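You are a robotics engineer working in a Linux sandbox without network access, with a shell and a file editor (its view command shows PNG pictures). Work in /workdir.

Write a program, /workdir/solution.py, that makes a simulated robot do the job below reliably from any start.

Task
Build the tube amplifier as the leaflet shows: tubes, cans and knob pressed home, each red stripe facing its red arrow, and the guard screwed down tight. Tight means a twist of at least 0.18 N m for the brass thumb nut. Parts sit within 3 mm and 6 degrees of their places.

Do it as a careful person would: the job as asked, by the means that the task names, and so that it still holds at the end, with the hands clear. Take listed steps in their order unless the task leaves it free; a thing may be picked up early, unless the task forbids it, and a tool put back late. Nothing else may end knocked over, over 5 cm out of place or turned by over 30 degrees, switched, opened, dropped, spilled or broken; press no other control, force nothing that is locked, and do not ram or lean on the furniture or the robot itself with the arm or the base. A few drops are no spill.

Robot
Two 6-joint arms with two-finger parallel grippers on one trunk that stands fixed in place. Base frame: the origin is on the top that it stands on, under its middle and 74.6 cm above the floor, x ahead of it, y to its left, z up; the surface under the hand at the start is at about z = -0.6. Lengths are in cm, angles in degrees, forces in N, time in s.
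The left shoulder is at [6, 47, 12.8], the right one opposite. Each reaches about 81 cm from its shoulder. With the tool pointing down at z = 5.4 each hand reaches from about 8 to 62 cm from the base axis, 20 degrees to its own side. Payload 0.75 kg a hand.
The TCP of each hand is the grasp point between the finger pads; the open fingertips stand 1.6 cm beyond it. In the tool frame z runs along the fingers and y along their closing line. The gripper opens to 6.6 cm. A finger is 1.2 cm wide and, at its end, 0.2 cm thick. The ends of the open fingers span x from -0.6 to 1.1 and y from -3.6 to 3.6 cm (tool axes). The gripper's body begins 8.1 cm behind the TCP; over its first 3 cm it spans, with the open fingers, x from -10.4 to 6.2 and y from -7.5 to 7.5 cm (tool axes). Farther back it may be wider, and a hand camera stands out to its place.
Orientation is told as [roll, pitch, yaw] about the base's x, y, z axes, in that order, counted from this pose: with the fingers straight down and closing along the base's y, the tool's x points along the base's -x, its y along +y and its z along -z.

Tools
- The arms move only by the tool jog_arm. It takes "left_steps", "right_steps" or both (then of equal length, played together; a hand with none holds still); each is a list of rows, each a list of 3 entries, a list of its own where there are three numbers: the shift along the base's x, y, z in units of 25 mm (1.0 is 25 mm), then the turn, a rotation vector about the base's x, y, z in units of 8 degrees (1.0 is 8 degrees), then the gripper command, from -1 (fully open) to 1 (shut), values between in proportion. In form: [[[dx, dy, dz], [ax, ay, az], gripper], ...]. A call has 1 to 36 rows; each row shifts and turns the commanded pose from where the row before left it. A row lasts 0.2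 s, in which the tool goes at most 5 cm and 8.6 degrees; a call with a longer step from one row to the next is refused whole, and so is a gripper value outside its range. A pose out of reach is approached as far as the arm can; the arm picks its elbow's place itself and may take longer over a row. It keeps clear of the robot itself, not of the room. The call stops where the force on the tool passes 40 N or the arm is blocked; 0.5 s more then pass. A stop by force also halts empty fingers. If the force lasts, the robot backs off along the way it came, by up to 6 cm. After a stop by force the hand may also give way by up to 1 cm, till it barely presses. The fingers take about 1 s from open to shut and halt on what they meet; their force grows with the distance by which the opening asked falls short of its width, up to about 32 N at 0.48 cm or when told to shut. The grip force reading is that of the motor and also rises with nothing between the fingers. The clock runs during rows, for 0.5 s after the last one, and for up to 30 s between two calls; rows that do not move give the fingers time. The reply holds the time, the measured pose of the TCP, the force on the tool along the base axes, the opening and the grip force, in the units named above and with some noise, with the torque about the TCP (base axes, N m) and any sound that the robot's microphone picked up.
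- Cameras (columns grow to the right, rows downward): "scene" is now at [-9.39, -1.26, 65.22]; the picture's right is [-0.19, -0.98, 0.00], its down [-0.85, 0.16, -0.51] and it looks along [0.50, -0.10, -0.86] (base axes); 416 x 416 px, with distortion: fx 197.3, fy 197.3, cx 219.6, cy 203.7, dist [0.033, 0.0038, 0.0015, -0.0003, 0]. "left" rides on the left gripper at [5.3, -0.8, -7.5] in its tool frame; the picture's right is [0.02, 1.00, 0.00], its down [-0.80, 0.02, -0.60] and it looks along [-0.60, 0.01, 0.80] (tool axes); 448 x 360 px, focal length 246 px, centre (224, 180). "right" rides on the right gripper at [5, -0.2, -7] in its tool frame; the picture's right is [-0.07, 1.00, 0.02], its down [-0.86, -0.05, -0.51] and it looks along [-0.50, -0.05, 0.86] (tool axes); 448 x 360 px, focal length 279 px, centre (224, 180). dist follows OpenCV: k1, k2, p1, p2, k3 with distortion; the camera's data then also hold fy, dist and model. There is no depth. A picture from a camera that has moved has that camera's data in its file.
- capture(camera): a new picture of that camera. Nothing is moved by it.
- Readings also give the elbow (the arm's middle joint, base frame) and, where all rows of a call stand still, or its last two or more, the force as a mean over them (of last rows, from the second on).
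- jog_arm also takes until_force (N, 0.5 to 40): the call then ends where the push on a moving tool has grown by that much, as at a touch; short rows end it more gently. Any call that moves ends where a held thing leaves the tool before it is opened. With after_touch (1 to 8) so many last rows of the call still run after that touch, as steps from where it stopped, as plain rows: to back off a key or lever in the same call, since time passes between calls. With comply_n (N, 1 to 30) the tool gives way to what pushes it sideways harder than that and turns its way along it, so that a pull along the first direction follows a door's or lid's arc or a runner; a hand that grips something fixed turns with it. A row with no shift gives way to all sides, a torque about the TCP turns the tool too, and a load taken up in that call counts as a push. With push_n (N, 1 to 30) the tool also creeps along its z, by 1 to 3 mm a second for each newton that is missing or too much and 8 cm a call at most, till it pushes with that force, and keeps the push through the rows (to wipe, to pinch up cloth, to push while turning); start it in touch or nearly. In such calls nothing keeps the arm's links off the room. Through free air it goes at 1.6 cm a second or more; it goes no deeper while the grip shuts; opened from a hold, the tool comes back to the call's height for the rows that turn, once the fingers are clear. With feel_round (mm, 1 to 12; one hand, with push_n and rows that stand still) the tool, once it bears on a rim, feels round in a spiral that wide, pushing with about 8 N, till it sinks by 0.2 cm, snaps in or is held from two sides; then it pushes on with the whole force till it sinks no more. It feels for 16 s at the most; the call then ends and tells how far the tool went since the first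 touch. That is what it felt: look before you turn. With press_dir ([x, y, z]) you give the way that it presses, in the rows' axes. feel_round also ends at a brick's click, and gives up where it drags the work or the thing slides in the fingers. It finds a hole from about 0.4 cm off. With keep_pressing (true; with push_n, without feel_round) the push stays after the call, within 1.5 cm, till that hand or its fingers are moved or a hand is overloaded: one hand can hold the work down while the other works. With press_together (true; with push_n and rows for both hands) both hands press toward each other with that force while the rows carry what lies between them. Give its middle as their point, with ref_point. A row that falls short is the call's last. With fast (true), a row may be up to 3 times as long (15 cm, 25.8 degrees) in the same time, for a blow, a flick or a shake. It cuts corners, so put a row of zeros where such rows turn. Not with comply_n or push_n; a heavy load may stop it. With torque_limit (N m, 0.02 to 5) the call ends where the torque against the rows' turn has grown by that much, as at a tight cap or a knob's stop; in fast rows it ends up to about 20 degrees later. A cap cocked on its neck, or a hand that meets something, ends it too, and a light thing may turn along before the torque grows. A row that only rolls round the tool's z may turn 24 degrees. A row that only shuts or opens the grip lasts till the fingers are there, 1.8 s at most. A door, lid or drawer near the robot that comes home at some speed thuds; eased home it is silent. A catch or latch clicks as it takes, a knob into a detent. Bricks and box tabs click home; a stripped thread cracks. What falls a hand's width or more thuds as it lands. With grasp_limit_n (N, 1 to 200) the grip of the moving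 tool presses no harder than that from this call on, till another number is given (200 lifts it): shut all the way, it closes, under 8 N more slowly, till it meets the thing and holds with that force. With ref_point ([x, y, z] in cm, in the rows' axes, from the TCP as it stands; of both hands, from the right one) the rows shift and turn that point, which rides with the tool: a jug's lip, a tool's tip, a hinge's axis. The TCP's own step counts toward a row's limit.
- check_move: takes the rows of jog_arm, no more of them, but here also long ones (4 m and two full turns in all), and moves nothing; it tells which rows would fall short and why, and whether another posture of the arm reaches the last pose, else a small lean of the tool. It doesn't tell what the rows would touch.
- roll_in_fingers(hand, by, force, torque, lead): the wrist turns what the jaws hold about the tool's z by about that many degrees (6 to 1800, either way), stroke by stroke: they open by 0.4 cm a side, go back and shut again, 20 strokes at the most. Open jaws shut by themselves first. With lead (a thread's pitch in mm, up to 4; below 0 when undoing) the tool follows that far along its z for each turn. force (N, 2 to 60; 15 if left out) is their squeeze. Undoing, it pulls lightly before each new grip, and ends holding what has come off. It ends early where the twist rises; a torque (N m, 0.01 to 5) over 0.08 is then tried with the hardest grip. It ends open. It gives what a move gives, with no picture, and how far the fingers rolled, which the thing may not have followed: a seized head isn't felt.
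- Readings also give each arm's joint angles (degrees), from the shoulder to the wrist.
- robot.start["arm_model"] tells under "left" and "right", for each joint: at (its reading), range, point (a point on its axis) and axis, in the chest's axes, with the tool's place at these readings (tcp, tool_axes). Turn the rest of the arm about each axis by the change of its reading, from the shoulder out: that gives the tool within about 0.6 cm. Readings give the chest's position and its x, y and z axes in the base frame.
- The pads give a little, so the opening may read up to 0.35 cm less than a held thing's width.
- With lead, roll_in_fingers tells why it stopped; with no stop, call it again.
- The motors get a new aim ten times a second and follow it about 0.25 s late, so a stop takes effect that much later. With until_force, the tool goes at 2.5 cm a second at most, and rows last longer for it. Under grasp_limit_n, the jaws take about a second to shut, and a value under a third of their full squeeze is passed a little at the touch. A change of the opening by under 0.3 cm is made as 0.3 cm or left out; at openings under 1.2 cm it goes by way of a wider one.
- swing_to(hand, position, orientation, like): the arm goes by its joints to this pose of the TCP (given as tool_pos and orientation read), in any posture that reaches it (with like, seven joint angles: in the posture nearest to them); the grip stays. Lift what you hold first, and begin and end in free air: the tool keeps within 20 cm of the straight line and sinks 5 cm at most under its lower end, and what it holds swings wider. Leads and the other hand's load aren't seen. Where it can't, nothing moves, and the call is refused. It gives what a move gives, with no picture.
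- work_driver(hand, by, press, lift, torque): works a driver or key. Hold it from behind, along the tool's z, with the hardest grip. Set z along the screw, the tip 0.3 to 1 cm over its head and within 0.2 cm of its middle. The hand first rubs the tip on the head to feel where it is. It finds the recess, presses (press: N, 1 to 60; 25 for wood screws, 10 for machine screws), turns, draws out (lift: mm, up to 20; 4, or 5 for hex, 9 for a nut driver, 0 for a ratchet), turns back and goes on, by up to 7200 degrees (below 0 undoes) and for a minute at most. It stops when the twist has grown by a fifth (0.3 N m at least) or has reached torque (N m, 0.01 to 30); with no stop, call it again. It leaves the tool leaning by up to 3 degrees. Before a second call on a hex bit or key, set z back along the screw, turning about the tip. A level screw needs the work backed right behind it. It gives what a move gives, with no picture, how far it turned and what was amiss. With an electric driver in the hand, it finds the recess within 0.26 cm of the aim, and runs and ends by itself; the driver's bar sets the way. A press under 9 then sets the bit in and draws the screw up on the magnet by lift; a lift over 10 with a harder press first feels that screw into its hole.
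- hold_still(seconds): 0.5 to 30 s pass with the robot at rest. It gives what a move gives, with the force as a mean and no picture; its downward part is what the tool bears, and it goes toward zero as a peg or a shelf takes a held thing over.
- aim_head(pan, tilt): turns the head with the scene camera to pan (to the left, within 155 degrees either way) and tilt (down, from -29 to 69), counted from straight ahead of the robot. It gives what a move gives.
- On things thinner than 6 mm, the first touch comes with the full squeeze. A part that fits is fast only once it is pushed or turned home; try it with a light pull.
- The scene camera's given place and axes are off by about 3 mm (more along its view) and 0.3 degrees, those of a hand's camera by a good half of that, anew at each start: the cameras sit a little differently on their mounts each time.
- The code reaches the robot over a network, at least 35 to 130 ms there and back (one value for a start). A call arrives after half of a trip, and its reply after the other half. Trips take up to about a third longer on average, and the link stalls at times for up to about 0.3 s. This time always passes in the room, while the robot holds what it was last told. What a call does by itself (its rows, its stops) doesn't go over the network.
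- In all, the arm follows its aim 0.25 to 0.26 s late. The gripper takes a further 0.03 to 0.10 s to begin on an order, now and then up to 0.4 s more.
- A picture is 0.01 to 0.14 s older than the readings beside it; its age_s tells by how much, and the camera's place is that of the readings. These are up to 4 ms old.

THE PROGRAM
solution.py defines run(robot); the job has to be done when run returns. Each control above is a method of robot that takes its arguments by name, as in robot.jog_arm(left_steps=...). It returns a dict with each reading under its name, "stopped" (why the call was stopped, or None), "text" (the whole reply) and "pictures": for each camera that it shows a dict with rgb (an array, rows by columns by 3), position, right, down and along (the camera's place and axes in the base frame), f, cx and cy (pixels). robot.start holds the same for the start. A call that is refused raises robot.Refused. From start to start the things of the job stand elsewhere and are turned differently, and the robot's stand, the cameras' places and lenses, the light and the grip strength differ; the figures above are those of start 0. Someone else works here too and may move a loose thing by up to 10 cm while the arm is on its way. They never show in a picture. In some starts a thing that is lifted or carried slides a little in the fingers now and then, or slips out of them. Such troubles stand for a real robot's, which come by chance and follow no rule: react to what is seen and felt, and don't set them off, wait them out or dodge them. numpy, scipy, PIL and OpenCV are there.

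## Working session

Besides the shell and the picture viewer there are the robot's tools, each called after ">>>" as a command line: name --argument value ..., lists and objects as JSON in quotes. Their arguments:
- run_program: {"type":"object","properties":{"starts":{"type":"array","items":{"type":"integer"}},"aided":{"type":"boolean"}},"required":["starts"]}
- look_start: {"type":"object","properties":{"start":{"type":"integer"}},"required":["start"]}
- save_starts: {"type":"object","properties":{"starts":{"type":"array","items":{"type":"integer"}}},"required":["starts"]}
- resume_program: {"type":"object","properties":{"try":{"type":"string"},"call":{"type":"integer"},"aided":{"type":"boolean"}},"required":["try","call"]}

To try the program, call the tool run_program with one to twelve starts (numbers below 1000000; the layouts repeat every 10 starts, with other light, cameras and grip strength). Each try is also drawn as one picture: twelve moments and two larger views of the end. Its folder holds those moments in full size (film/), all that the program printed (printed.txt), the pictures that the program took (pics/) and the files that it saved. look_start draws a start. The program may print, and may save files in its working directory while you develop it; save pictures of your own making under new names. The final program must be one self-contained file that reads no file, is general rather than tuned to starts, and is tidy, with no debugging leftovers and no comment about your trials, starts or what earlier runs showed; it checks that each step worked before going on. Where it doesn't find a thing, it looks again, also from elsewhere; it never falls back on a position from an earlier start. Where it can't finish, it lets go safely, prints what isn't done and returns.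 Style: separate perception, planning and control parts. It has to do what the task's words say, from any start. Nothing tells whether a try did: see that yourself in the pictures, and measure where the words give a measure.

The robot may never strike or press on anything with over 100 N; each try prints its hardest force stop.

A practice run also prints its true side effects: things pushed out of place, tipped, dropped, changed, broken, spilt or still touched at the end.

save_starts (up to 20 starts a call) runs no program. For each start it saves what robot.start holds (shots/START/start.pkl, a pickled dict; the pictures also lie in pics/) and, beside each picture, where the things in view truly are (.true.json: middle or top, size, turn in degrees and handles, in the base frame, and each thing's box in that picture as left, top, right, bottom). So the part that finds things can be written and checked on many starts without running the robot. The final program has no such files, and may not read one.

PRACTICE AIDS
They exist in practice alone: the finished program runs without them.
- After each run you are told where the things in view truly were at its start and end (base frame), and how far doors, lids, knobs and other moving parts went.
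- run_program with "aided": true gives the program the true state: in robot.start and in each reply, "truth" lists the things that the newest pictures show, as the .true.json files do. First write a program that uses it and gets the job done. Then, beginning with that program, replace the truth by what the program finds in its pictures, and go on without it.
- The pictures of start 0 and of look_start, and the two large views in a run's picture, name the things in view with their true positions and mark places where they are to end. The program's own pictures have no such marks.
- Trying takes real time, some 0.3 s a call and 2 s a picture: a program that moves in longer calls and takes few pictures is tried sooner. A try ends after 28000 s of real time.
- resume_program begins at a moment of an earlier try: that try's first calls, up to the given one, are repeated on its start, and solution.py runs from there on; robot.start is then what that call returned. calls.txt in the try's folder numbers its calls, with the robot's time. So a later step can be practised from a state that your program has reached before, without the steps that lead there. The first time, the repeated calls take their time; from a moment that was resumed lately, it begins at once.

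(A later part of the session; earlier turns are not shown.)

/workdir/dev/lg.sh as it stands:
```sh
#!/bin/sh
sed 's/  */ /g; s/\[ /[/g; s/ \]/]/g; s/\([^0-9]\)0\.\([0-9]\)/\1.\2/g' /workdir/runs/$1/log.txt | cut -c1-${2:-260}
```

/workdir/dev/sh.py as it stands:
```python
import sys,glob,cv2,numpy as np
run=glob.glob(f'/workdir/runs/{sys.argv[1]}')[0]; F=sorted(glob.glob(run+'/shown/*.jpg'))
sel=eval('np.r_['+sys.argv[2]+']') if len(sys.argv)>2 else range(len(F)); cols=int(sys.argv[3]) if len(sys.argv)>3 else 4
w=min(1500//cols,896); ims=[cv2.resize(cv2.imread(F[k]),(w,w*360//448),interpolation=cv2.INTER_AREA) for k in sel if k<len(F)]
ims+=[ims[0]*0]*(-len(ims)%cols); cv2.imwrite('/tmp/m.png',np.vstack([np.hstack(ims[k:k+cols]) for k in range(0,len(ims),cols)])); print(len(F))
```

```bash
cd /workdir && sed -n '1520,1554p' runs/023_start28/calls.txt | awk '{printf "%s %s %s; ",$1,$2,substr($4,1,3)}'; echo; dev/lg.sh 023_start28 200 | grep -B2 -A3 "straddle" | tail -16; dev/lg.sh 023_start26 100 | grep -n "large tube V3" ; python3 dev/sh.py 023_start26 45:57 6
```

```text
1520 3191.2 jog; 1521 3193.2 jog; 1522 3194.4 jog; 1523 3201.3 jog; 1524 3201.4 cap; 1525 3204.1 jog; 1526 3205.5 jog; 1527 3207.1 jog; 1528 3208.7 jog; 1529 3210.3 jog; 1530 3211.9 jog; 1531 3213.5 jog; 1532 3215.1 jog; 1533 3216.8 jog; 1534 3218.4 jog; 1535 3220.0 jog; 1536 3221.3 jog; 1537 3223.7 jog; 1538 3225.7 jog; 1539 3227.1 jog; 1540 3228.6 jog; 1541 3230.0 jog; 1542 3231.4 jog; 1543 3232.6 jog; 1544 3236.3 jog; 1545 3237.8 jog; 1546 3239.0 jog; 1547 3241.6 jog; 1548 3243.0 jog; 1549 3244.4 jog; 1550 3245.8 jog; 1551 3247.2 jog; 1552 3248.7 jog; 1553 3250.1 jog; 1554 3252.7 jog; 
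 chassis [.24 -.15 .03 -0. -.01 0.] .75 60
 dip 0:6/5 0:16/10 0:34/8 0:33/8 1:35/9 1:34/6 8:36/13 i 3 [9. 10. 22.]
 straddle right 10 12 .85 T[.1 0. .5] t0 y150
 turn .0 -.02 [-.21 -.18 1.49] T[-.1 0. 2.1] t6 y107 103.0
 # 1546 jog_arm 3239.0 heard: thud
 screwed T[-7.7 -9.5 -15.4] t180 y40
--
 chassis [.25 -.11 .04 .01 -.01 -.05] .72 61
 dip 0:40/6 0:53/10 0:96/10 0:103/7 0:133/7 1:155/9 1:178/7 0:233/13 i -4 [-14. -16. -7.]
 straddle right 10 12 -1.03 T[2.6 1.3 -10.5] t0 y110
 screwed T[2.6 1.3 -10.5] t0 y110
SETBACK 2378 189 the thumb nut by V1 is not home ['secure']
 confirm .0 [-0. -.02 .02] 2
110:== large tube V3 334 766.0 42
119
```

View /tmp/m.png

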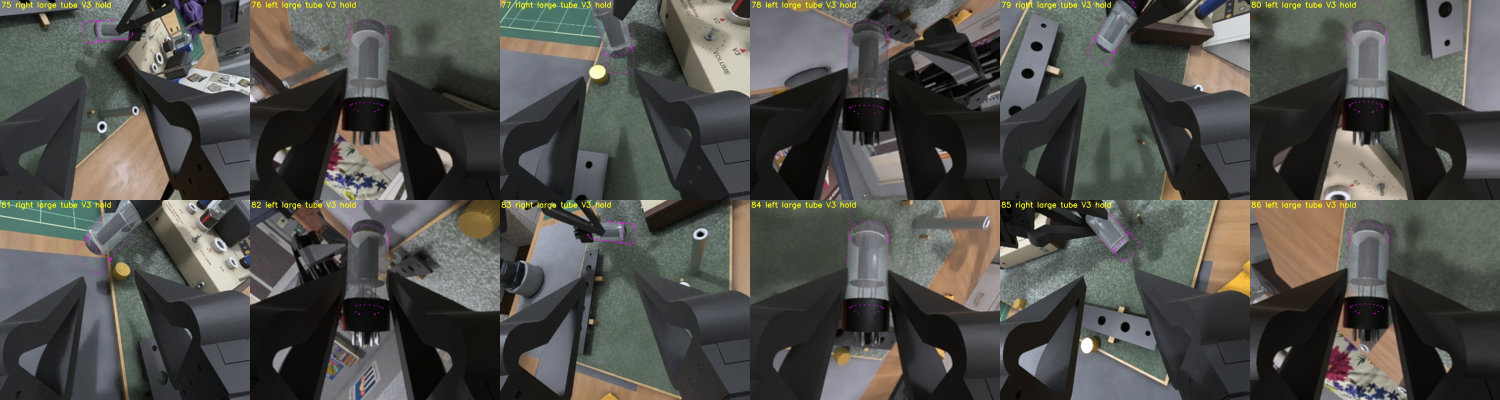

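```bash
cd /workdir && dev/lg.sh 023_start26 150 | sed -n 110,150p | grep -v "^ at" | awk '/^ hold/{n++; if(n>5&&n<13) next} 1'; python3 dev/sh.py 023_start26 42:47 5
```

```text
== large tube V3 334 766.0 42
 confirm .71 [-2.87 -8.61 -.84] 175
 stripe .12 []
 stripe .0 []
 pick 5.7 left 36@[-.0,-.0,5.8] 5.0 [44.27 36.94 1.38]
 take: off [-.26 .04 -.09 .13 -.07 -.28] .11
 shut 2.66 28.2
 hold 75 [.08 .01 -.1 -.11 1.38 .07] .01 .0 2 err [1.2 -.1 1.5 -84.2] [1.4 -.1 1.4 -83.5]
 stripe .0 []
 stripe .0 []
 hold 77 [0. -.01 -.23 .16 1.54 -.11] .0 .01 2 err [1. -0. 1.5 -119.1] [1. -0. 1.2 -120.]
 stripe .0 []
 stripe .0 []
 hold 79 [-.08 -.05 .08 .28 -2.06 -.17] .1 .15 2 err [1.2 .2 1.5 -68.1] [1. .2 1.6 -70.2]
 stripe .0 []
 stripe .0 []
 hold 81 [-.18 .04 -.06 -.27 -1.47 .17] .0 .0 2 err [1.2 -.1 1.5 -97.] [.9 -.1 1.4 -96.7]
 stripe .17 []
 stripe .01 []
 hold 83 [-.06 0. -.13 .09 .81 -.07] .1 .11 2 err [1.1 -0. 1.4 -60.8] [1. -0. 1.2 -60.3]
 stripe .0 []
 stripe .0 []
 stripe .0 []
 stripe .0 []
SETBACK 379 57 the stripe of the large tube was not seen ['bring', 'examine']
 stripe .02 []
 stripe .0 []
 stripe .0 []
 stripe .0 []
 stripe .05 []
 stripe .05 []
 stripe .17 []
 stripe .01 []
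 stripe .0 []
119
```

View /tmp/m.png

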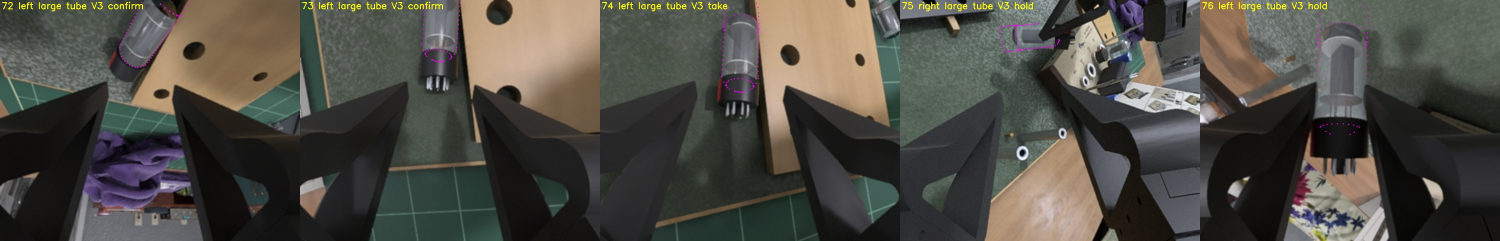

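```bash
cd /workdir; wc -l src/*.py dev/*.py | tail -60; cat src/00_head.py src/10_geometry.py src/22_robot.py
```

```text
    99 dev/ba.py
    52 dev/ba2.py
    47 dev/ba3.py
    89 dev/base.py
    41 dev/cal.py
     7 dev/dump.py
    16 dev/e1.py
    20 dev/e10.py
     7 dev/e11.py
    24 dev/e12.py
     5 dev/e13.py
    42 dev/e2.py
    34 dev/e3.py
    31 dev/e4.py
    25 dev/e5.py
    48 dev/e6.py
    32 dev/e7.py
    36 dev/e8.py
    18 dev/e9.py
     8 dev/ed.py
    20 dev/fing.py
    22 dev/fr.py
    16 dev/fr2.py
    10 dev/g1.py
    18 dev/g10.py
    15 dev/g2.py
    12 dev/g3.py
    22 dev/g4.py
    15 dev/g5.py
     9 dev/g6.py
    11 dev/g7.py
    22 dev/g8.py
     8 dev/g9.py
     6 dev/h1.py
    18 dev/h10.py
    16 dev/h11.py
     9 dev/h12.py
     5 dev/h13.py
    17 dev/h14.py
    25 dev/h2.py
    26 dev/h3.py
    16 dev/h4.py
    26 dev/h5.py
    18 dev/h6.py
     8 dev/h7.py
     6 dev/h8.py
    34 dev/h9.py
    24 dev/k1.py
  2721 dev/lib.py
    11 dev/mkworlds.py
    69 dev/mock.py
    17 dev/mont.py
    21 dev/off.py
    14 dev/ortho.py
    12 dev/recal.py
     5 dev/sh.py
    90 dev/util.py
     6 dev/views.py
    87 dev/vw.py
  6875 total
"""Builds the tube amplifier: cans, large tubes, small tubes, knob, pillars, guard, thumb nuts.

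Lengths are in cm, angles in degrees, forces in N. A pose is a 4 x 4 matrix.
"""
import itertools
from collections import namedtuple
from dataclasses import dataclass, field
from functools import lru_cache

import cv2
import numpy as np
from scipy.optimize import least_squares
from scipy.sparse.csgraph import dijkstra
from scipy.spatial.distance import cdist
from scipy.spatial.transform import Rotation


class Setback(Exception):
    """A step did not work out. `part` is one that may no longer be where it was thought to be."""

    def __init__(self, reason, part=None):
        super().__init__(reason)
        self.part = part
# ======================================================================================
# Geometry and kinematics
# ======================================================================================

X, Y, Z = np.eye(3)
HANDS = ("left", "right")


def norm(v):
    return np.linalg.norm(v, axis=-1)


def unit(v):
    v = np.asarray(v, float)
    return v / np.maximum(norm(v), 1e-9)[..., None]


def dot(a, b):
    return (a * b).sum(-1)


def wrap(degrees):
    return (degrees + 180.0) % 360.0 - 180.0


def heading(v):
    return np.degrees(np.arctan2(v[..., 1], v[..., 0]))


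def angle_between(a, b):
    return np.degrees(np.arccos(np.clip(dot(unit(a), unit(b)), -1, 1)))


def shift(x=0.0, y=0.0, z=0.0):
    """Pure translations; the arguments broadcast."""
    offset = np.stack(np.broadcast_arrays(x, y, z), -1)
    out = np.tile(np.eye(4), offset.shape[:-1] + (1, 1))
    out[..., :3, 3] = offset
    return out


def shift_by(offset):
    return shift(*np.moveaxis(np.asarray(offset, float), -1, 0))


def turn(axis, degrees):
    """Pure rotations about the axis named "x", "y" or "z"."""
    angle = np.radians(np.asarray(degrees, float))
    i, j = {"x": (1, 2), "y": (2, 0), "z": (0, 1)}[axis]
    out = np.tile(np.eye(4), angle.shape + (1, 1))
    out[..., i, i] = out[..., j, j] = np.cos(angle)
    out[..., j, i] = np.sin(angle)
    out[..., i, j] = -np.sin(angle)
    return out


def twist(step):
    """The pose made of a shift (first three numbers) and a rotation vector (last three)."""
    step = np.asarray(step, float)
    out = shift_by(step[..., :3])
    out[..., :3, :3] = Rotation.from_rotvec(step[..., 3:], degrees=True).as_matrix()
    return out


def untwist(pose):
    spin = Rotation.from_matrix(pose[..., :3, :3]).as_rotvec(degrees=True)
    return np.concatenate([pose[..., :3, 3], spin], -1)


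def inverse(pose):
    out = np.array(pose)
    out[..., :3, :3] = np.swapaxes(pose[..., :3, :3], -1, -2)
    out[..., :3, 3:] = -out[..., :3, :3] @ pose[..., :3, 3:]
    return out


def sized(pose, scale):
    """A pose within a thing that is this many times its nominal size."""
    out = np.array(pose)
    out[..., :3, 3] *= scale
    return out


def apply(pose, points):
    """Points (n, 3) or one point, carried by one pose or by a stack of poses."""
    points = np.asarray(points, float)
    if points.ndim == 1:
        return pose[..., :3, :3] @ points + pose[..., :3, 3]
    return points @ np.swapaxes(pose[..., :3, :3], -1, -2) + pose[..., None, :3, 3]


def origin(pose):
    return pose[..., :3, 3]


def axis_of(pose):
    return pose[..., :3, 2]


def frame(point, z_axis, x_hint):
    """The pose at a point with this z axis and its x axis nearest to the hint."""
    z_axis = unit(z_axis)
    y_axis = unit(np.cross(z_axis, x_hint))
    out = shift_by(point)
    out[:3, :3] = np.column_stack([np.cross(y_axis, z_axis), y_axis, z_axis])
    return out


def grid(*ranges):
    """All combinations of the given values, as one flat array for each range."""
    return [values.ravel() for values in np.meshgrid(*ranges, indexing="ij")]


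class Kinematics:
    """One arm. Joint angles are true ones; the motors read them with an offset."""

    UPPER_ARM = (5.955, 30.0)
    FOREARM = 30.0
    HAND = 19.97
    LOW = np.array([-170.0, -98.0, 19.0, -170.0, 12.0, -171.0])
    HIGH = np.array([170.0, 67.0, 172.0, 170.0, 119.0, 171.0])
    # link, mass in kg, centre of mass in the link's frame
    MASSES = ((1, 0.79, (2, 0, 20.6)), (2, 0.32, (0, 0, 10.5)), (3, 0.41, (0, 0, -4.9)),
              (4, 0.115, (0, 0, 4.7)), (5, 0.6, (-1.0, 0, -9.0)))

    def __init__(self, hand, start):
        self.side = 1.0 if hand == "right" else -1.0
        self.shoulder = np.array(start["arm_model"][hand]["point"][1]) + [0, 0, 12.8]
        self.offset = np.zeros(6)
        self.foot = shift_by(self.shoulder)

    def links(self, q):
        """Poses of turret, upper arm, forearm, forearm's end, wrist and tool."""
        q = np.moveaxis(np.asarray(q, float), -1, 0)
        turret = self.foot @ turn("z", self.side * q[0])
        upper = turret @ turn("y", q[1])
        fore = upper @ shift(self.UPPER_ARM[0], 0, self.UPPER_ARM[1]) @ turn("y", q[2])
        end = fore @ shift(z=self.FOREARM) @ turn("z", self.side * q[3])
        wrist = end @ turn("y", q[4])
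        tool = wrist @ shift(z=self.HAND) @ turn("z", self.side * q[5])
        return turret, upper, fore, end, wrist, tool

    def tool(self, q):
        return self.links(q)[5]

    def joints(self, tool):
        """Joint angles for tool poses; NaN where the wrist is out of reach."""
        tool = inverse(self.foot) @ tool
        reach = origin(tool) - self.HAND * axis_of(tool)
        swing, radius = heading(reach), norm(reach[..., :2])
        upper, kink = np.hypot(*self.UPPER_ARM), np.arctan2(*self.UPPER_ARM)
        cosine = (dot(reach, reach) - upper ** 2 - self.FOREARM ** 2) / (2 * upper * self.FOREARM)
        bend = np.arccos(np.where(np.abs(cosine) <= 1, cosine, np.nan))
        lean = np.arctan2(radius, reach[..., 2]) - np.arctan2(
            self.FOREARM * np.sin(bend), upper + self.FOREARM * np.cos(bend))
        rest = turn("y", -np.degrees(lean + bend)) @ turn("z", -swing) @ tool
        return np.stack([
            self.side * swing, np.degrees(lean - kink), np.degrees(bend + kink),
            self.side * heading(rest[..., :3, 2]),
            np.degrees(np.arccos(np.clip(rest[..., 2, 2], -1, 1))),
            self.side * np.degrees(np.arctan2(rest[..., 2, 1], -rest[..., 2, 0]))], -1)

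    def slack(self, q):
        """Degrees left to the nearest joint limit; negative where out of reach."""
        motors = q - self.offset
        return np.nan_to_num(np.minimum(motors - self.LOW, self.HIGH - motors).min(-1), nan=-99.0)

    def jacobian(self, q, point=None):
        """Shift of a point on the tool (cm) and turn of the tool (rad) for a radian of each joint."""
        links = self.links(q)
        point = origin(links[5]) if point is None else point
        axes = np.array([link[:3, 1] if j in (1, 2, 4) else self.side * link[:3, 2]
                         for j, link in enumerate(links)])
        levers = point - np.array([origin(link) for link in links])
        return np.vstack([np.cross(axes, levers).T, axes.T])

    def weight_torques(self, q):
        """What the arm's own weight puts on each joint, in N m."""
        links = self.links(q)
        torques = np.zeros(np.shape(q))
        for carrier, mass, centre in self.MASSES:
            place = apply(links[carrier], centre)
            for j in range(1, carrier + 1):
                axis = links[j][..., :3, 1] if j in (1, 2, 4) else self.side * axis_of(links[j])
                lever = place - origin(links[j])
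                torques[..., j] += 0.0981 * mass * (lever[..., 0] * axis[..., 1]
                                                    - lever[..., 1] * axis[..., 0])
        return torques
# ======================================================================================
# Models: the robot
# ======================================================================================

FULL_OPENING = 6.6
PARKED = np.array([0.0, -25.0, 95.0, 0.0, 100.0, 0.0])
# cross-sections of a finger in the tool frame: z, least and greatest x, thickness
FINGER = np.array([[1.6, -0.2, 1.0, 0.25], [0.0, -0.8, 1.4, 0.8], [-2.0, -1.6, 2.0, 1.65],
                   [-4.6, -2.7, 2.8, 2.6], [-7.5, -2.0, 2.0, 2.6]])
FINGER_MIDDLE = 0.3
# balls (x, y, z, radius) that cover a link with some room to spare
PALM_BALLS = np.array([[x, y, -10.0, 2.4] for x in (-1.1, 1.1) for y in (-6.3, -3.8, -1.3, 1.3, 3.8, 6.3)]
                      + [[5.0, -0.4, -8.2, 2.0], [-4.5, 0, -11.5, 2.6], [-8.2, -1.1, -11.2, 3.2],
                         [-8.2, 1.1, -11.2, 3.2], [0, 0, -13.0, 4.6], [0, 0, -17.0, 4.6], [0, 0, -20.0, 4.6]])
PALM = box([-10.4, -7.5, -14], [6.5, 7.5, -7])
FOREARM_BALLS = np.array([[0, 0, z, 4.6] for z in np.arange(0.0, 27.0, 4.3)])


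def finger_corners(opening, side):
    return np.array([[x, side * (opening / 2 + y), z]
                     for z, low, high, thickness in FINGER[:4] for x in (low, high) for y in (0, thickness)])


def finger_balls(opening):
    balls = []
    for z in (1.42, 1.0, 0.45, -0.25, -1.2, -2.4, -4.2, -6.2):
        low, high, thickness = (np.interp(-z, -FINGER[:, 0], FINGER[:, k]) for k in (1, 2, 3))
        radius = thickness / 2
        balls += [[x, side * (opening / 2 + radius), z, radius * 1.1] for side in (-1, 1)
                  for x in np.linspace(low + radius * 0.8, high - radius * 0.8, 3)]
    return np.array(balls)


def hand_balls(opening):
    return np.concatenate([finger_balls(opening), PALM_BALLS])


def arm_solids(kinematics, q):
    """A roomy hull of an arm, for the other one to keep clear of."""
    _, upper, fore, _, wrist, tool = kinematics.links(q)
    hand = [box([-4, -7.5, -7], [4, 7.5, 3]), PALM.grown(1.0)]
    return [beam(origin(upper), origin(fore), 7), beam(origin(fore), origin(wrist), 5.5),
            beam(origin(wrist), apply(tool, -12 * Z), 5.5)] + [solid.moved(tool) for solid in hand]


# the head's post and the turrets of the arms
STAND = [post(-2, 0, 7, -2, 5), post(-3, 0, 7, 5, 80)] + [
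    solid for y in (-47, 47) for solid in (post(6, y, 9.0, -2, 2.2), post(6, y, 7.5, 0, 17))]
```

```bash
cd /workdir; cat src/24_kit.py src/25_seats.py src/26_world.py
```

```text
# ======================================================================================
# Models: the kit at its nominal size
# ======================================================================================

def patch(xs, ys, z, rgb):
    """Rows of x, y, z and the colour expected there."""
    return np.array([[x, y, z, *rgb] for x in xs for y in ys], float)


def outline(half_x, half_y, centre, colour, spacing):
    """The edges of a level rectangle."""
    return join([line_edge(centre + out * a - along * (b - 0.3), centre + out * a + along * (b - 0.3), out, colour,
                           max(int(2 * b / spacing), 6))
                 for out, along, a, b in ((X, Y, half_x, half_y), (-X, Y, half_x, half_y),
                                          (Y, X, half_y, half_x), (-Y, X, half_y, half_x))])


FELT_RGB = (85, 100, 70)
GLASS = Finish([0.18, 0.18, 0.18, -0.7], 16, (90, 95, 87), (190, 194, 187))
PORCELAIN = Finish([0.45, 0.45, 0.45, -1.0], 14, (135, 133, 130), (255, 255, 255))
STEEL = Finish(BRIGHT, 13, (100, 100, 100), (255, 255, 255))
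CHROME = Finish(ANY_COLOUR, 40, (30, 30, 30), (255, 255, 255))
GETTER = Finish(ANY_COLOUR, 200, (0, 0, 0), (255, 255, 255))
BAKELITE = Finish([-0.3, -0.3, -0.3, -0.6], 11, (8, 8, 8), (78, 75, 71))
GREY_PAINT = Finish([0, 0, 0, -1.4], 7, (45, 45, 44), (115, 114, 114))
BLUE_PAINT = Finish([-0.45, -0.3, 0.7, 0], 22, (30, 45, 85), (56, 88, 165), (130, 150, 205))
RED_PAINT = Finish([0.7, -0.6, -0.2, 0], 22, (75, 22, 20), (180, 35, 30), (220, 95, 85))
BRASS = Finish([0.55, 0.2, -0.7, 0], 16, (50, 38, 12), (120, 85, 25), (190, 140, 50))
GLOSSY_BRASS = Finish([0.6, 0.4, -0.15, 0], 24, (135, 105, 35), (195, 165, 60), (190, 190, 110), (195, 195, 185),
                      (255, 255, 250))


class Chassis:
    """The origin is the middle of the top plate; x runs from V1 to V4, y from knob to transformer."""

    HEIGHT = 5.03
    ROW = -0.5
    SOCKET_TOP, SOCKET_SEAT = 0.93, 0.85
    ROD_X, ROD_TOP, ROD_RADIUS = 10.8, 12.0, 0.3
    LARGE_X, SMALL_X = 2.8, 7.2
    CAN_X, CAN_Y = 8.5, 5.2
    KNOB_Y, KNOB_SEAT, SHAFT_TOP = -6.0, 0.3, 1.4
    GREY_SPOTS = patch(np.linspace(-3, 3, 7), [4.5, 5.2, 6.0], 6.3, ())
    PATCHES = np.concatenate([
        patch(np.linspace(-10.5, 10.5, 8), [-7.5, -4.5], 0, (215, 205, 170)),
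        patch([-10.6, -6.0, 6.0, 10.6], [2.2, 7.6], 0, (215, 205, 170)),
        patch([-2.7, -0.9, 0.9, 2.7], [3.5, 5.2, 6.9], 5.5, (70, 70, 70)),
        patch([-CAN_X, CAN_X], [CAN_Y], 0.7, (70, 70, 70)),
        patch([-12.5, 12.5], np.linspace(-7.5, 7.5, 5), 0, (85, 60, 45)),
        patch(np.linspace(-10, 10, 6), [-12, 12], -2.5, FELT_RGB)])

    def edges(self, eye):
        edges = []
        for side in (-1, 1):
            edges.append(line_edge([side * 11.47, -8, -0.1], [side * 11.47, 8, -0.1], side * X, -BRIGHT, 24))
            rim = line_edge([-11, side * 8.49, -0.12], [11, side * 8.49, -0.12], side * Y, -BRIGHT, 32)
            edges.append(choose(rim, facing(rim, eye) < -0.02))
            for x, outer, inner in ((self.LARGE_X, 1.69, 0.99), (self.SMALL_X, 1.19, 0.69)):
                edges.append(circle_edge([side * x, self.ROW, self.SOCKET_TOP], outer, [0, 0, -1, 0], 20))
                edges.append(hole_edges([side * x, self.ROW, 0.86], inner, 0.09, BRIGHT, 20, eye))
            for height, sense in ((0.9, -1), (0.0, 1)):
                ring = circle_edge([side * self.CAN_X, self.CAN_Y, height], 1.33, BRIGHT, 28)
                edges.append(choose(ring, sense * facing(ring, eye) > 0))
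            x, green = side * self.LARGE_X, [0, 1, 0, 0]
            edges += [line_edge([x + lean * 0.06, -2.36, 0], [x + lean * 0.28, -2.96, 0], [lean, 0.4, 0], green, 3)
                      for lean in (-1, 1)]
            edges.append(line_edge([x - 0.2, -3.1, 0], [x + 0.2, -3.1, 0], -Y, green, 3))
        return join(edges)

    def body(self):
        return box([-12.9, -8.7, -self.HEIGHT], [12.9, 8.7, 0])

    def transformer(self):
        return [box([-3.7, 2.7, 0], [3.7, 7.7, 5.9]), box([-4.1, 4.0, 0], [4.1, 6.4, 6.4])]

    def rods(self):
        return [post(side * self.ROD_X, self.ROW, self.ROD_RADIUS, 0, self.ROD_TOP) for side in (-1, 1)]

    def screens(self):
        return self.transformer() + self.rods()

    def solids(self):
        sockets = [post(side * x, y, radius, 0, self.SOCKET_TOP) for side in (-1, 1) for x, y, radius in (
            (self.LARGE_X, self.ROW, 1.7), (self.SMALL_X, self.ROW, 1.2), (self.CAN_X, self.CAN_Y, 1.35))]
        shaft = post(0, self.KNOB_Y, 0.3, 0, self.SHAFT_TOP)
        return [self.body(), shaft] + sockets + self.transformer() + self.rods()


class Board:
    """The origin is the middle of the felt; x runs from the rack to the guard's sleepers."""

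    THICKNESS = 1.0
    RACK = np.array([-28.0, -6.5, 1.5])
    # x and y from the rack's middle, radius
    HOLES = ((-7, 4.5, 1.0), (0, 4.5, 1.0), (7, 4.5, 0.75), (-7, -4.5, 0.7), (0, -4.5, 0.7), (7, -4.5, 0.75))
    PATCHES = np.concatenate([
        patch(RACK[0] + np.linspace(-9.5, 9.5, 6), RACK[1] + np.array([-6.5, -2, 2, 6.5]), RACK[2], (225, 195, 130)),
        patch(RACK[0] + np.linspace(-9.5, 9.5, 6), [4, 12], 0, FELT_RGB),
        patch([-15.5], [-14, -10, -6, -2], 0, FELT_RGB),
        patch([20, 26, 32, 39], [-5, 5, 14.5], 0, FELT_RGB),
        patch([-10, -4, 2, 8], [-14.5], 0, FELT_RGB)])

    def edges(self, eye):
        rack = outline(10.52, 7.52, self.RACK, -BRIGHT, 0.7)
        holes = [circle_edge(self.RACK + [x, y, 0], radius, BRIGHT, 16) for x, y, radius in self.HOLES]
        return join([choose(rack, facing(rack, eye) < 0), outline(40.6, 16.1, np.zeros(3), BRIGHT, 1.5), *holes])

    def screens(self):
        return [box(self.RACK - [10.2, 7.2, 1.5], self.RACK + [10.2, 7.2, -0.3])]

    def levels(self):
        """Table, felt, rack and sleepers: what things may lie on."""
        return [box([-150, -150, -20], [150, 150, -self.THICKNESS]), box([-41, -16.5, -1], [41, 16.5, 0]),
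                box(self.RACK - [10.5, 7.5, 1.5], self.RACK + [10.5, 7.5, 0]),
                *(box([x - 0.5, -14.1, 0], [x + 0.5, -8.1, 1.4]) for x in (21.0, 31.0))]

    def leaflet(self):
        return box([-80, 0, -2], [80, 30, 31]).moved(shift(y=19) @ turn("x", -20))

    def solids(self):
        return self.levels() + [post(x, 9, 0.3, 0, 2) for x in (22.0, 29.5)] + [self.leaflet()]


class Spindle:
    """A part that is round about its z axis, with the origin in the face on which it is seated.

    `profile` lists height, radius, and the finish of the surface from the entry before up to
    there (None for a mirror). `plainness` is how well a clear picture of it scores, and `doubt` the
    share of that which other things reach too. `rests` weighs lying, standing and standing on its
    head. `wires` is the height at which copper shows through glass.
    """

    def __init__(self, name, profile, plainness, rests, pins=None, wires=None, bore=None, keyed=False):
        self.name, self.profile, self.keyed = name, profile, keyed
        self.plainness, self.doubt, self.rests = plainness, 0.13 if wires else 0.3, rests
        self.pins, self.wires, self.bore = pins, wires, bore
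        self.length = max(z for z, _, _ in profile)
        self.radius = max(r for _, r, _ in profile)
        self.bottom = -pins.length if pins else 0.0
        self.squat = self.length < 2 * self.radius
        self.slender = not self.squat

    def bands(self):
        return [(z0, r0, z1, r1, finish) for (z0, r0, _), (z1, r1, finish) in zip(self.profile, self.profile[1:])]

    def radius_at(self, height):
        return max(r0 for z0, r0, z1, _, _ in self.bands() if z0 <= height <= z1)

    def symmetries(self):
        rolls = turn("z", np.arange(0, 360, 15))
        reversible = self.bore and self.bore.depth == self.length
        return np.concatenate([rolls, shift(z=self.length) @ turn("x", 180) @ rolls]) if reversible else rolls

    def leads(self):
        """The points that first meet the seat."""
        return np.array([self.bottom * Z])

    def balls(self):
        return np.array([[0, 0, z, 1.15 * self.radius] for z in np.linspace(
            self.bottom + 0.6 * self.radius, self.length - 0.6 * self.radius, int(self.length / self.radius))])

    def edges(self, eye):
        edges, faces = [], []
        bearing, distance = heading(eye), max(norm(eye[:2]), 1e-6)
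        around = turn("z", bearing + np.arange(7.5, 360, 15))[:, :3, 0]
        for z0, r0, z1, r1, finish in self.bands():
            radial, axial = unit([z1 - z0, r0 - r1])
            faces.append((radial * around + axial * Z, finish))
            cosine = (radial * r0 + axial * (z0 - eye[2])) / max(radial * distance, 1e-6)
            if finish and abs(cosine) < 1 and z1 - z0 > 0.25:
                for out in turn("z", bearing + np.degrees(np.arccos(cosine)) * np.array([-1, 1]))[:, :3, 0]:
                    count = int(np.ceil((z1 - z0) * distance / norm(eye) / 0.3))
                    edges.append(line_edge(r0 * out + z0 * Z, r1 * out + z1 * Z, out, -finish.contrast, count))
        for (z, r, _), (below, lower), (above, upper) in zip(self.profile[1:], faces, faces[1:]):
            points = r * around + z * Z
            first, second = (dot(unit(eye - points), normals) > 0.1 for normals in (below, above))
            rims = [(first & ~second, below + above, lower and lower.contrast),
                    (second & ~first, below + above, upper and upper.contrast)]
            if lower is not upper:
                change = (upper.contrast if upper else 0) - (lower.contrast if lower else 0)
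                rims.append((first & second, np.cross(np.cross(Z, around), below + above), change))
            edges += [choose(Edges(points, np.cross(Z, around), outward, np.tile(-colour, (len(points), 1))), shown)
                      for shown, outward, colour in rims if colour is not None]
        return join(edges)

    def skin(self, eye):
        """For each band that shows, its finish, points that face the eye, and how much it counts."""
        around = turn("z", heading(eye) + np.arange(0, 360, 30))[:, :3, 0]
        patches = []
        for z0, r0, z1, r1, finish in self.bands():
            width = np.hypot(z1 - z0, r1 - r0)
            shares = (np.arange(np.ceil(width / 0.9))[:, None, None] + 0.5) / np.ceil(width / 0.9)
            points = (r0 + shares * (r1 - r0)) * around + (z0 + shares * (z1 - z0)) * Z
            shown = dot(unit(eye - points), (z1 - z0) * around + (r0 - r1) * Z) > 0.4 * width
            if finish not in (None, GETTER) and shown.any():
                patches.append((finish, points[shown], np.sqrt(shown.mean() * width * (r0 + r1))))
        return patches

    def screens(self):
        return [post(0, 0, min(r0, r1) - 0.22, z0 + 0.2, z1 - 0.2) for z0, r0, z1, r1, _ in self.bands() if z1 - z0 > 1]

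    def solids(self):
        pins = [post(0, 0, self.pins.radius, self.bottom, 0)] if self.pins else []
        return [post(0, 0, self.radius, 0, self.length)] + pins

    def attitudes(self):
        """For each way of resting on level ground, its weight and its poses about the origin."""
        lying = turn("z", np.arange(0, 360, 15)) @ shift(-self.length / 2, 0, self.radius) @ turn("y", 90)
        ways = lying, shift(z=[-self.bottom]), shift(z=self.length) @ turn("y", [180])
        return [(chance, poses) for chance, poses in zip(self.rests, ways) if chance]


class Guard:
    """The bar over the tubes. The origin is the middle of its lower face; x runs along it."""

    name, plainness, doubt = "guard", 0.7, 0.4
    pins = wires = keyed = squat = slender = None
    HALF_LENGTH, HALF_WIDTH, THICKNESS = 12.2, 2.0, 0.5
    HOLES = [(side * x, radius) for side in (-1, 1)
             for x, radius in ((Chassis.LARGE_X, 0.78), (Chassis.SMALL_X, 0.78), (Chassis.ROD_X, 0.37))]

    def symmetries(self):
        turns = turn("z", [0, 180])
        return np.concatenate([turns, shift(z=self.THICKNESS) @ turn("x", 180) @ turns])

    def leads(self):
        return np.outer([-1, 1], Chassis.ROD_X * X)

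    def balls(self):
        return patch(np.linspace(-11.4, 11.4, 16), [-1.2, 1.2], self.THICKNESS / 2, [1.0])

    def edges(self, eye):
        top, bottom = (outline(self.HALF_LENGTH, self.HALF_WIDTH, z * Z, ANY_COLOUR, 0.5) for z in (self.THICKNESS, 0))
        holes = [circle_edge([x, 0, self.THICKNESS], radius, ANY_COLOUR, 12) for x, radius in self.HOLES]
        return join([choose(top, facing(top, eye) < 0.05), choose(bottom, facing(bottom, eye) >= 0.05), *holes])

    def skin(self, eye):
        xs = [x for x, _ in self.HOLES]
        return [(GREY_PAINT, patch(xs, [-1.4, 1.4], self.THICKNESS, ()), 1.0),
                (BAKELITE, patch([x for x, radius in self.HOLES if radius > 0.5], [0], self.THICKNESS, ()), 0.8)]

    def screens(self):
        return []

    def solids(self):
        return [box([-self.HALF_LENGTH, -self.HALF_WIDTH, 0], [self.HALF_LENGTH, self.HALF_WIDTH, self.THICKNESS])]

    def attitudes(self):
        return [(1.0, shift(z=1.0) @ turn("z", np.arange(0, 360, 5)) @ shift(Chassis.LARGE_X))]


Pins = namedtuple("Pins", "length radius")
Bore = namedtuple("Bore", "depth radius")
STRIPE = np.array([[1.64, 0, z] for z in (0.5, 0.8, 1.1, 1.4, 1.7)])     # along the rib on a large tube's base

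CHASSIS, BOARD, GUARD = Chassis(), Board(), Guard()
CAN = Spindle("can", [(0, 0, None), (0, 1.25, BLUE_PAINT), (4.8, 1.25, BLUE_PAINT), (4.9, 1.1, BLUE_PAINT),
                      (4.9, 0, STEEL)], 0.55, (1, 0.9, 0.6), pins=Pins(0.8, 0.65))
LARGE_TUBE = Spindle("large tube", [(0, 0, None), (0, 1.55, None), (2.0, 1.55, BAKELITE), (2.0, 1.47, GLASS),
                                    (6.9, 1.47, GLASS), (7.5, 1.08, GLASS), (7.8, 0.55, GETTER), (7.9, 0, GETTER)],
                     0.3, (1, 0.8, 0), pins=Pins(0.8, 0.9), wires=2.6, keyed=True)
SMALL_TUBE = Spindle("small tube", [(0, 0, None), (0, 1.07, None), (0.3, 1.05, PORCELAIN), (4.4, 1.03, GLASS),
                                    (4.95, 0.78, GLASS), (5.33, 0.4, GETTER), (5.5, 0, GETTER)],
                     0.42, (1, 0.7, 0), pins=Pins(0.8, 0.62), wires=0.85)
KNOB = Spindle("knob", [(0, 0, None), (0, 1.5, BAKELITE), (1.65, 1.5, BAKELITE), (1.8, 1.38, None), (1.8, 1.05, None),
                        (1.8, 0, STEEL)], 0.65, (0.6, 1, 0.6), bore=Bore(1.2, 0.35))
PILLAR = Spindle("pillar", [(0, 0, None), (0, 0.4, BAKELITE), (0, 0.72, STEEL), (10.4, 0.72, CHROME), (10.4, 0.4, STEEL),
                            (10.4, 0, BAKELITE)], 0.6, (0.7, 1, 0), bore=Bore(10.4, 0.38))
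NUT = Spindle("thumb nut", [(0, 0, None), (0, 0.35, BAKELITE), (0, 1.3, GLOSSY_BRASS), (1.6, 1.3, BRASS),
                            (1.6, 0, GLOSSY_BRASS)], 0.6, (0.7, 1, 0.8), bore=Bore(1.2, 0.35))
# pose: where the part ends, in the chassis's frame; entry: how far above that it first meets the
# chassis; play: how far it is then sure to go in without force; fastening: "press", "rest" or "screw"
Seat = namedtuple("Seat", "name kind pose entry play fastening")


def seat_pair(names, kind, x, y, z, *fit):
    return [Seat(f"{kind.name} {name}", kind, shift(side * x, y, z) @ turn("z", -90), *fit)
            for name, side in zip(names, (-1, 1))]


def leaflet_seats(c=CHASSIS):
    """The seats in the leaflet's order. A large tube's x axis, its stripe, points at the arrow."""
    ends, guard_top = ("by V1", "by V4"), PILLAR.length + GUARD.THICKNESS
    return [*seat_pair(("C1", "C2"), CAN, c.CAN_X, c.CAN_Y, c.SOCKET_SEAT, CAN.pins.length, 0.4, "press"),
            *seat_pair(("V2", "V3"), LARGE_TUBE, c.LARGE_X, c.ROW, c.SOCKET_SEAT, LARGE_TUBE.pins.length, 0.45, "press"),
            *seat_pair(("V1", "V4"), SMALL_TUBE, c.SMALL_X, c.ROW, c.SOCKET_SEAT, SMALL_TUBE.pins.length, 0.45, "press"),
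            Seat("knob", KNOB, shift(0, c.KNOB_Y, c.KNOB_SEAT), c.SHAFT_TOP - c.KNOB_SEAT, 0.7, "press"),
            *seat_pair(ends, PILLAR, c.ROD_X, c.ROW, 0, c.ROD_TOP, 1.3, "rest"),
            Seat("guard", GUARD, shift(0, c.ROW, PILLAR.length), c.ROD_TOP - PILLAR.length, 1.4, "rest"),
            *seat_pair(ends, NUT, c.ROD_X, c.ROW, guard_top, c.ROD_TOP - guard_top, 0.4, "screw")]


SEATS = leaflet_seats()
# ======================================================================================
# Models: what is known of the work
# ======================================================================================

# how far a part's foot is beside and above its place, and by how much the part leans
Misfit = namedtuple("Misfit", "aside above lean")


@dataclass(eq=False)
class Part:
    kind: object
    pose: np.ndarray
    seat: Seat = None           # where it has been put in
    snapped: bool = False       # it has been heard to snap in there
    home: bool = False          # it has been made sure to be home there
    oriented: bool = False      # its x axis is known to point at its stripe

    @property
    def yields(self):
        """Whether a finger may brush it without harm."""
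        return not self.seat and (self.kind.squat or self.kind is GUARD or abs(self.pose[2, 2]) < 0.6)


@dataclass
class World:
    scale: float
    chassis: np.ndarray
    board: np.ndarray
    parts: list = field(default_factory=list)

    def placed(self, solids, pose):
        return [solid.scaled(self.scale).moved(pose) for solid in solids]

    def shape_of(self, part):
        return self.placed(part.kind.solids(), part.pose)

    def balls_of(self, part):
        return self.scale * part.kind.balls()

    def seat_pose(self, seat):
        return self.chassis @ sized(seat.pose, self.scale)

    def misfit(self, part, seat):
        """How a part sits in a seat, however it is turned there."""
        poses = inverse(self.seat_pose(seat)) @ part.pose @ sized(part.kind.symmetries(), self.scale)
        feet = self.scale * part.kind.leads() * [1, 1, 0]
        offsets, leans = apply(poses, feet) - feet, angle_between(axis_of(poses), Z)
        best = np.argmin(norm(offsets).max(1) + leans / 30)
        return Misfit(norm(offsets[best, :, :2]).max(), offsets[best, :, 2].max(), leans[best])

    def has_entered(self, part, seat):
        aside, above, lean = self.misfit(part, seat)
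        return aside < 0.6 and above < min(seat.entry - 0.2, 1.0) and lean < 20

    def occupant(self, seat):
        return next((part for part in self.parts if part.seat is seat), None)

    def loose(self, kind):
        return [part for part in self.parts if part.kind is kind and not part.seat]

    def shapes(self, *ignored):
        return [solid for part in self.parts if part not in ignored for solid in self.shape_of(part)]

    def fixtures(self):
        return self.placed(BOARD.solids(), self.board) + self.placed(CHASSIS.solids(), self.chassis)

    def obstacles(self, *ignored):
        return STAND + self.fixtures() + self.shapes(*ignored)

    def screens(self, *ignored):
        """What may hide a part from a camera."""
        return (self.placed([CHASSIS.body(), *CHASSIS.screens()], self.chassis)
                + self.placed(BOARD.screens(), self.board) + self.shapes(*ignored))

    def clutter(self, points, ways):
        """How ill things at these points stand out when seen from along the ways: 0 against the
        felt, more against the table, and 1 against anything else."""
        behind = points - ways * (points[..., 2:] - origin(self.board)[2]) / np.maximum(ways[..., 2:], 0.01)
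        felt = self.placed(BOARD.levels(), self.board)[1].distance(behind) < 0.1
        busy = (np.abs(behind[:, 0] - 31) > 25) | (np.abs(behind[:, 1]) > 45)
        for solid in self.screens():
            busy |= solid.grown(1.5).hides(behind, points - 4 * ways)
        return np.where(busy, 1.0, np.where(felt, 0.0, 0.25))

    def rack_holes(self):
        return apply(self.board, self.scale * (BOARD.RACK + np.array(BOARD.HOLES) * [1, 1, 0]))

    def ground(self, points):
        """The height of the table, board, rack or chassis under each point."""
        heights = np.full(points.shape[:-1], -np.inf)
        for level in self.placed(BOARD.levels()[:3], self.board) + self.placed([CHASSIS.body()], self.chassis):
            inside = (np.abs((points - origin(level.pose)) @ level.pose[:3, :2]) < level.half[:2]).all(-1)
            heights = np.where(inside, origin(level.pose)[2] + level.half[2], heights)
        return heights
```

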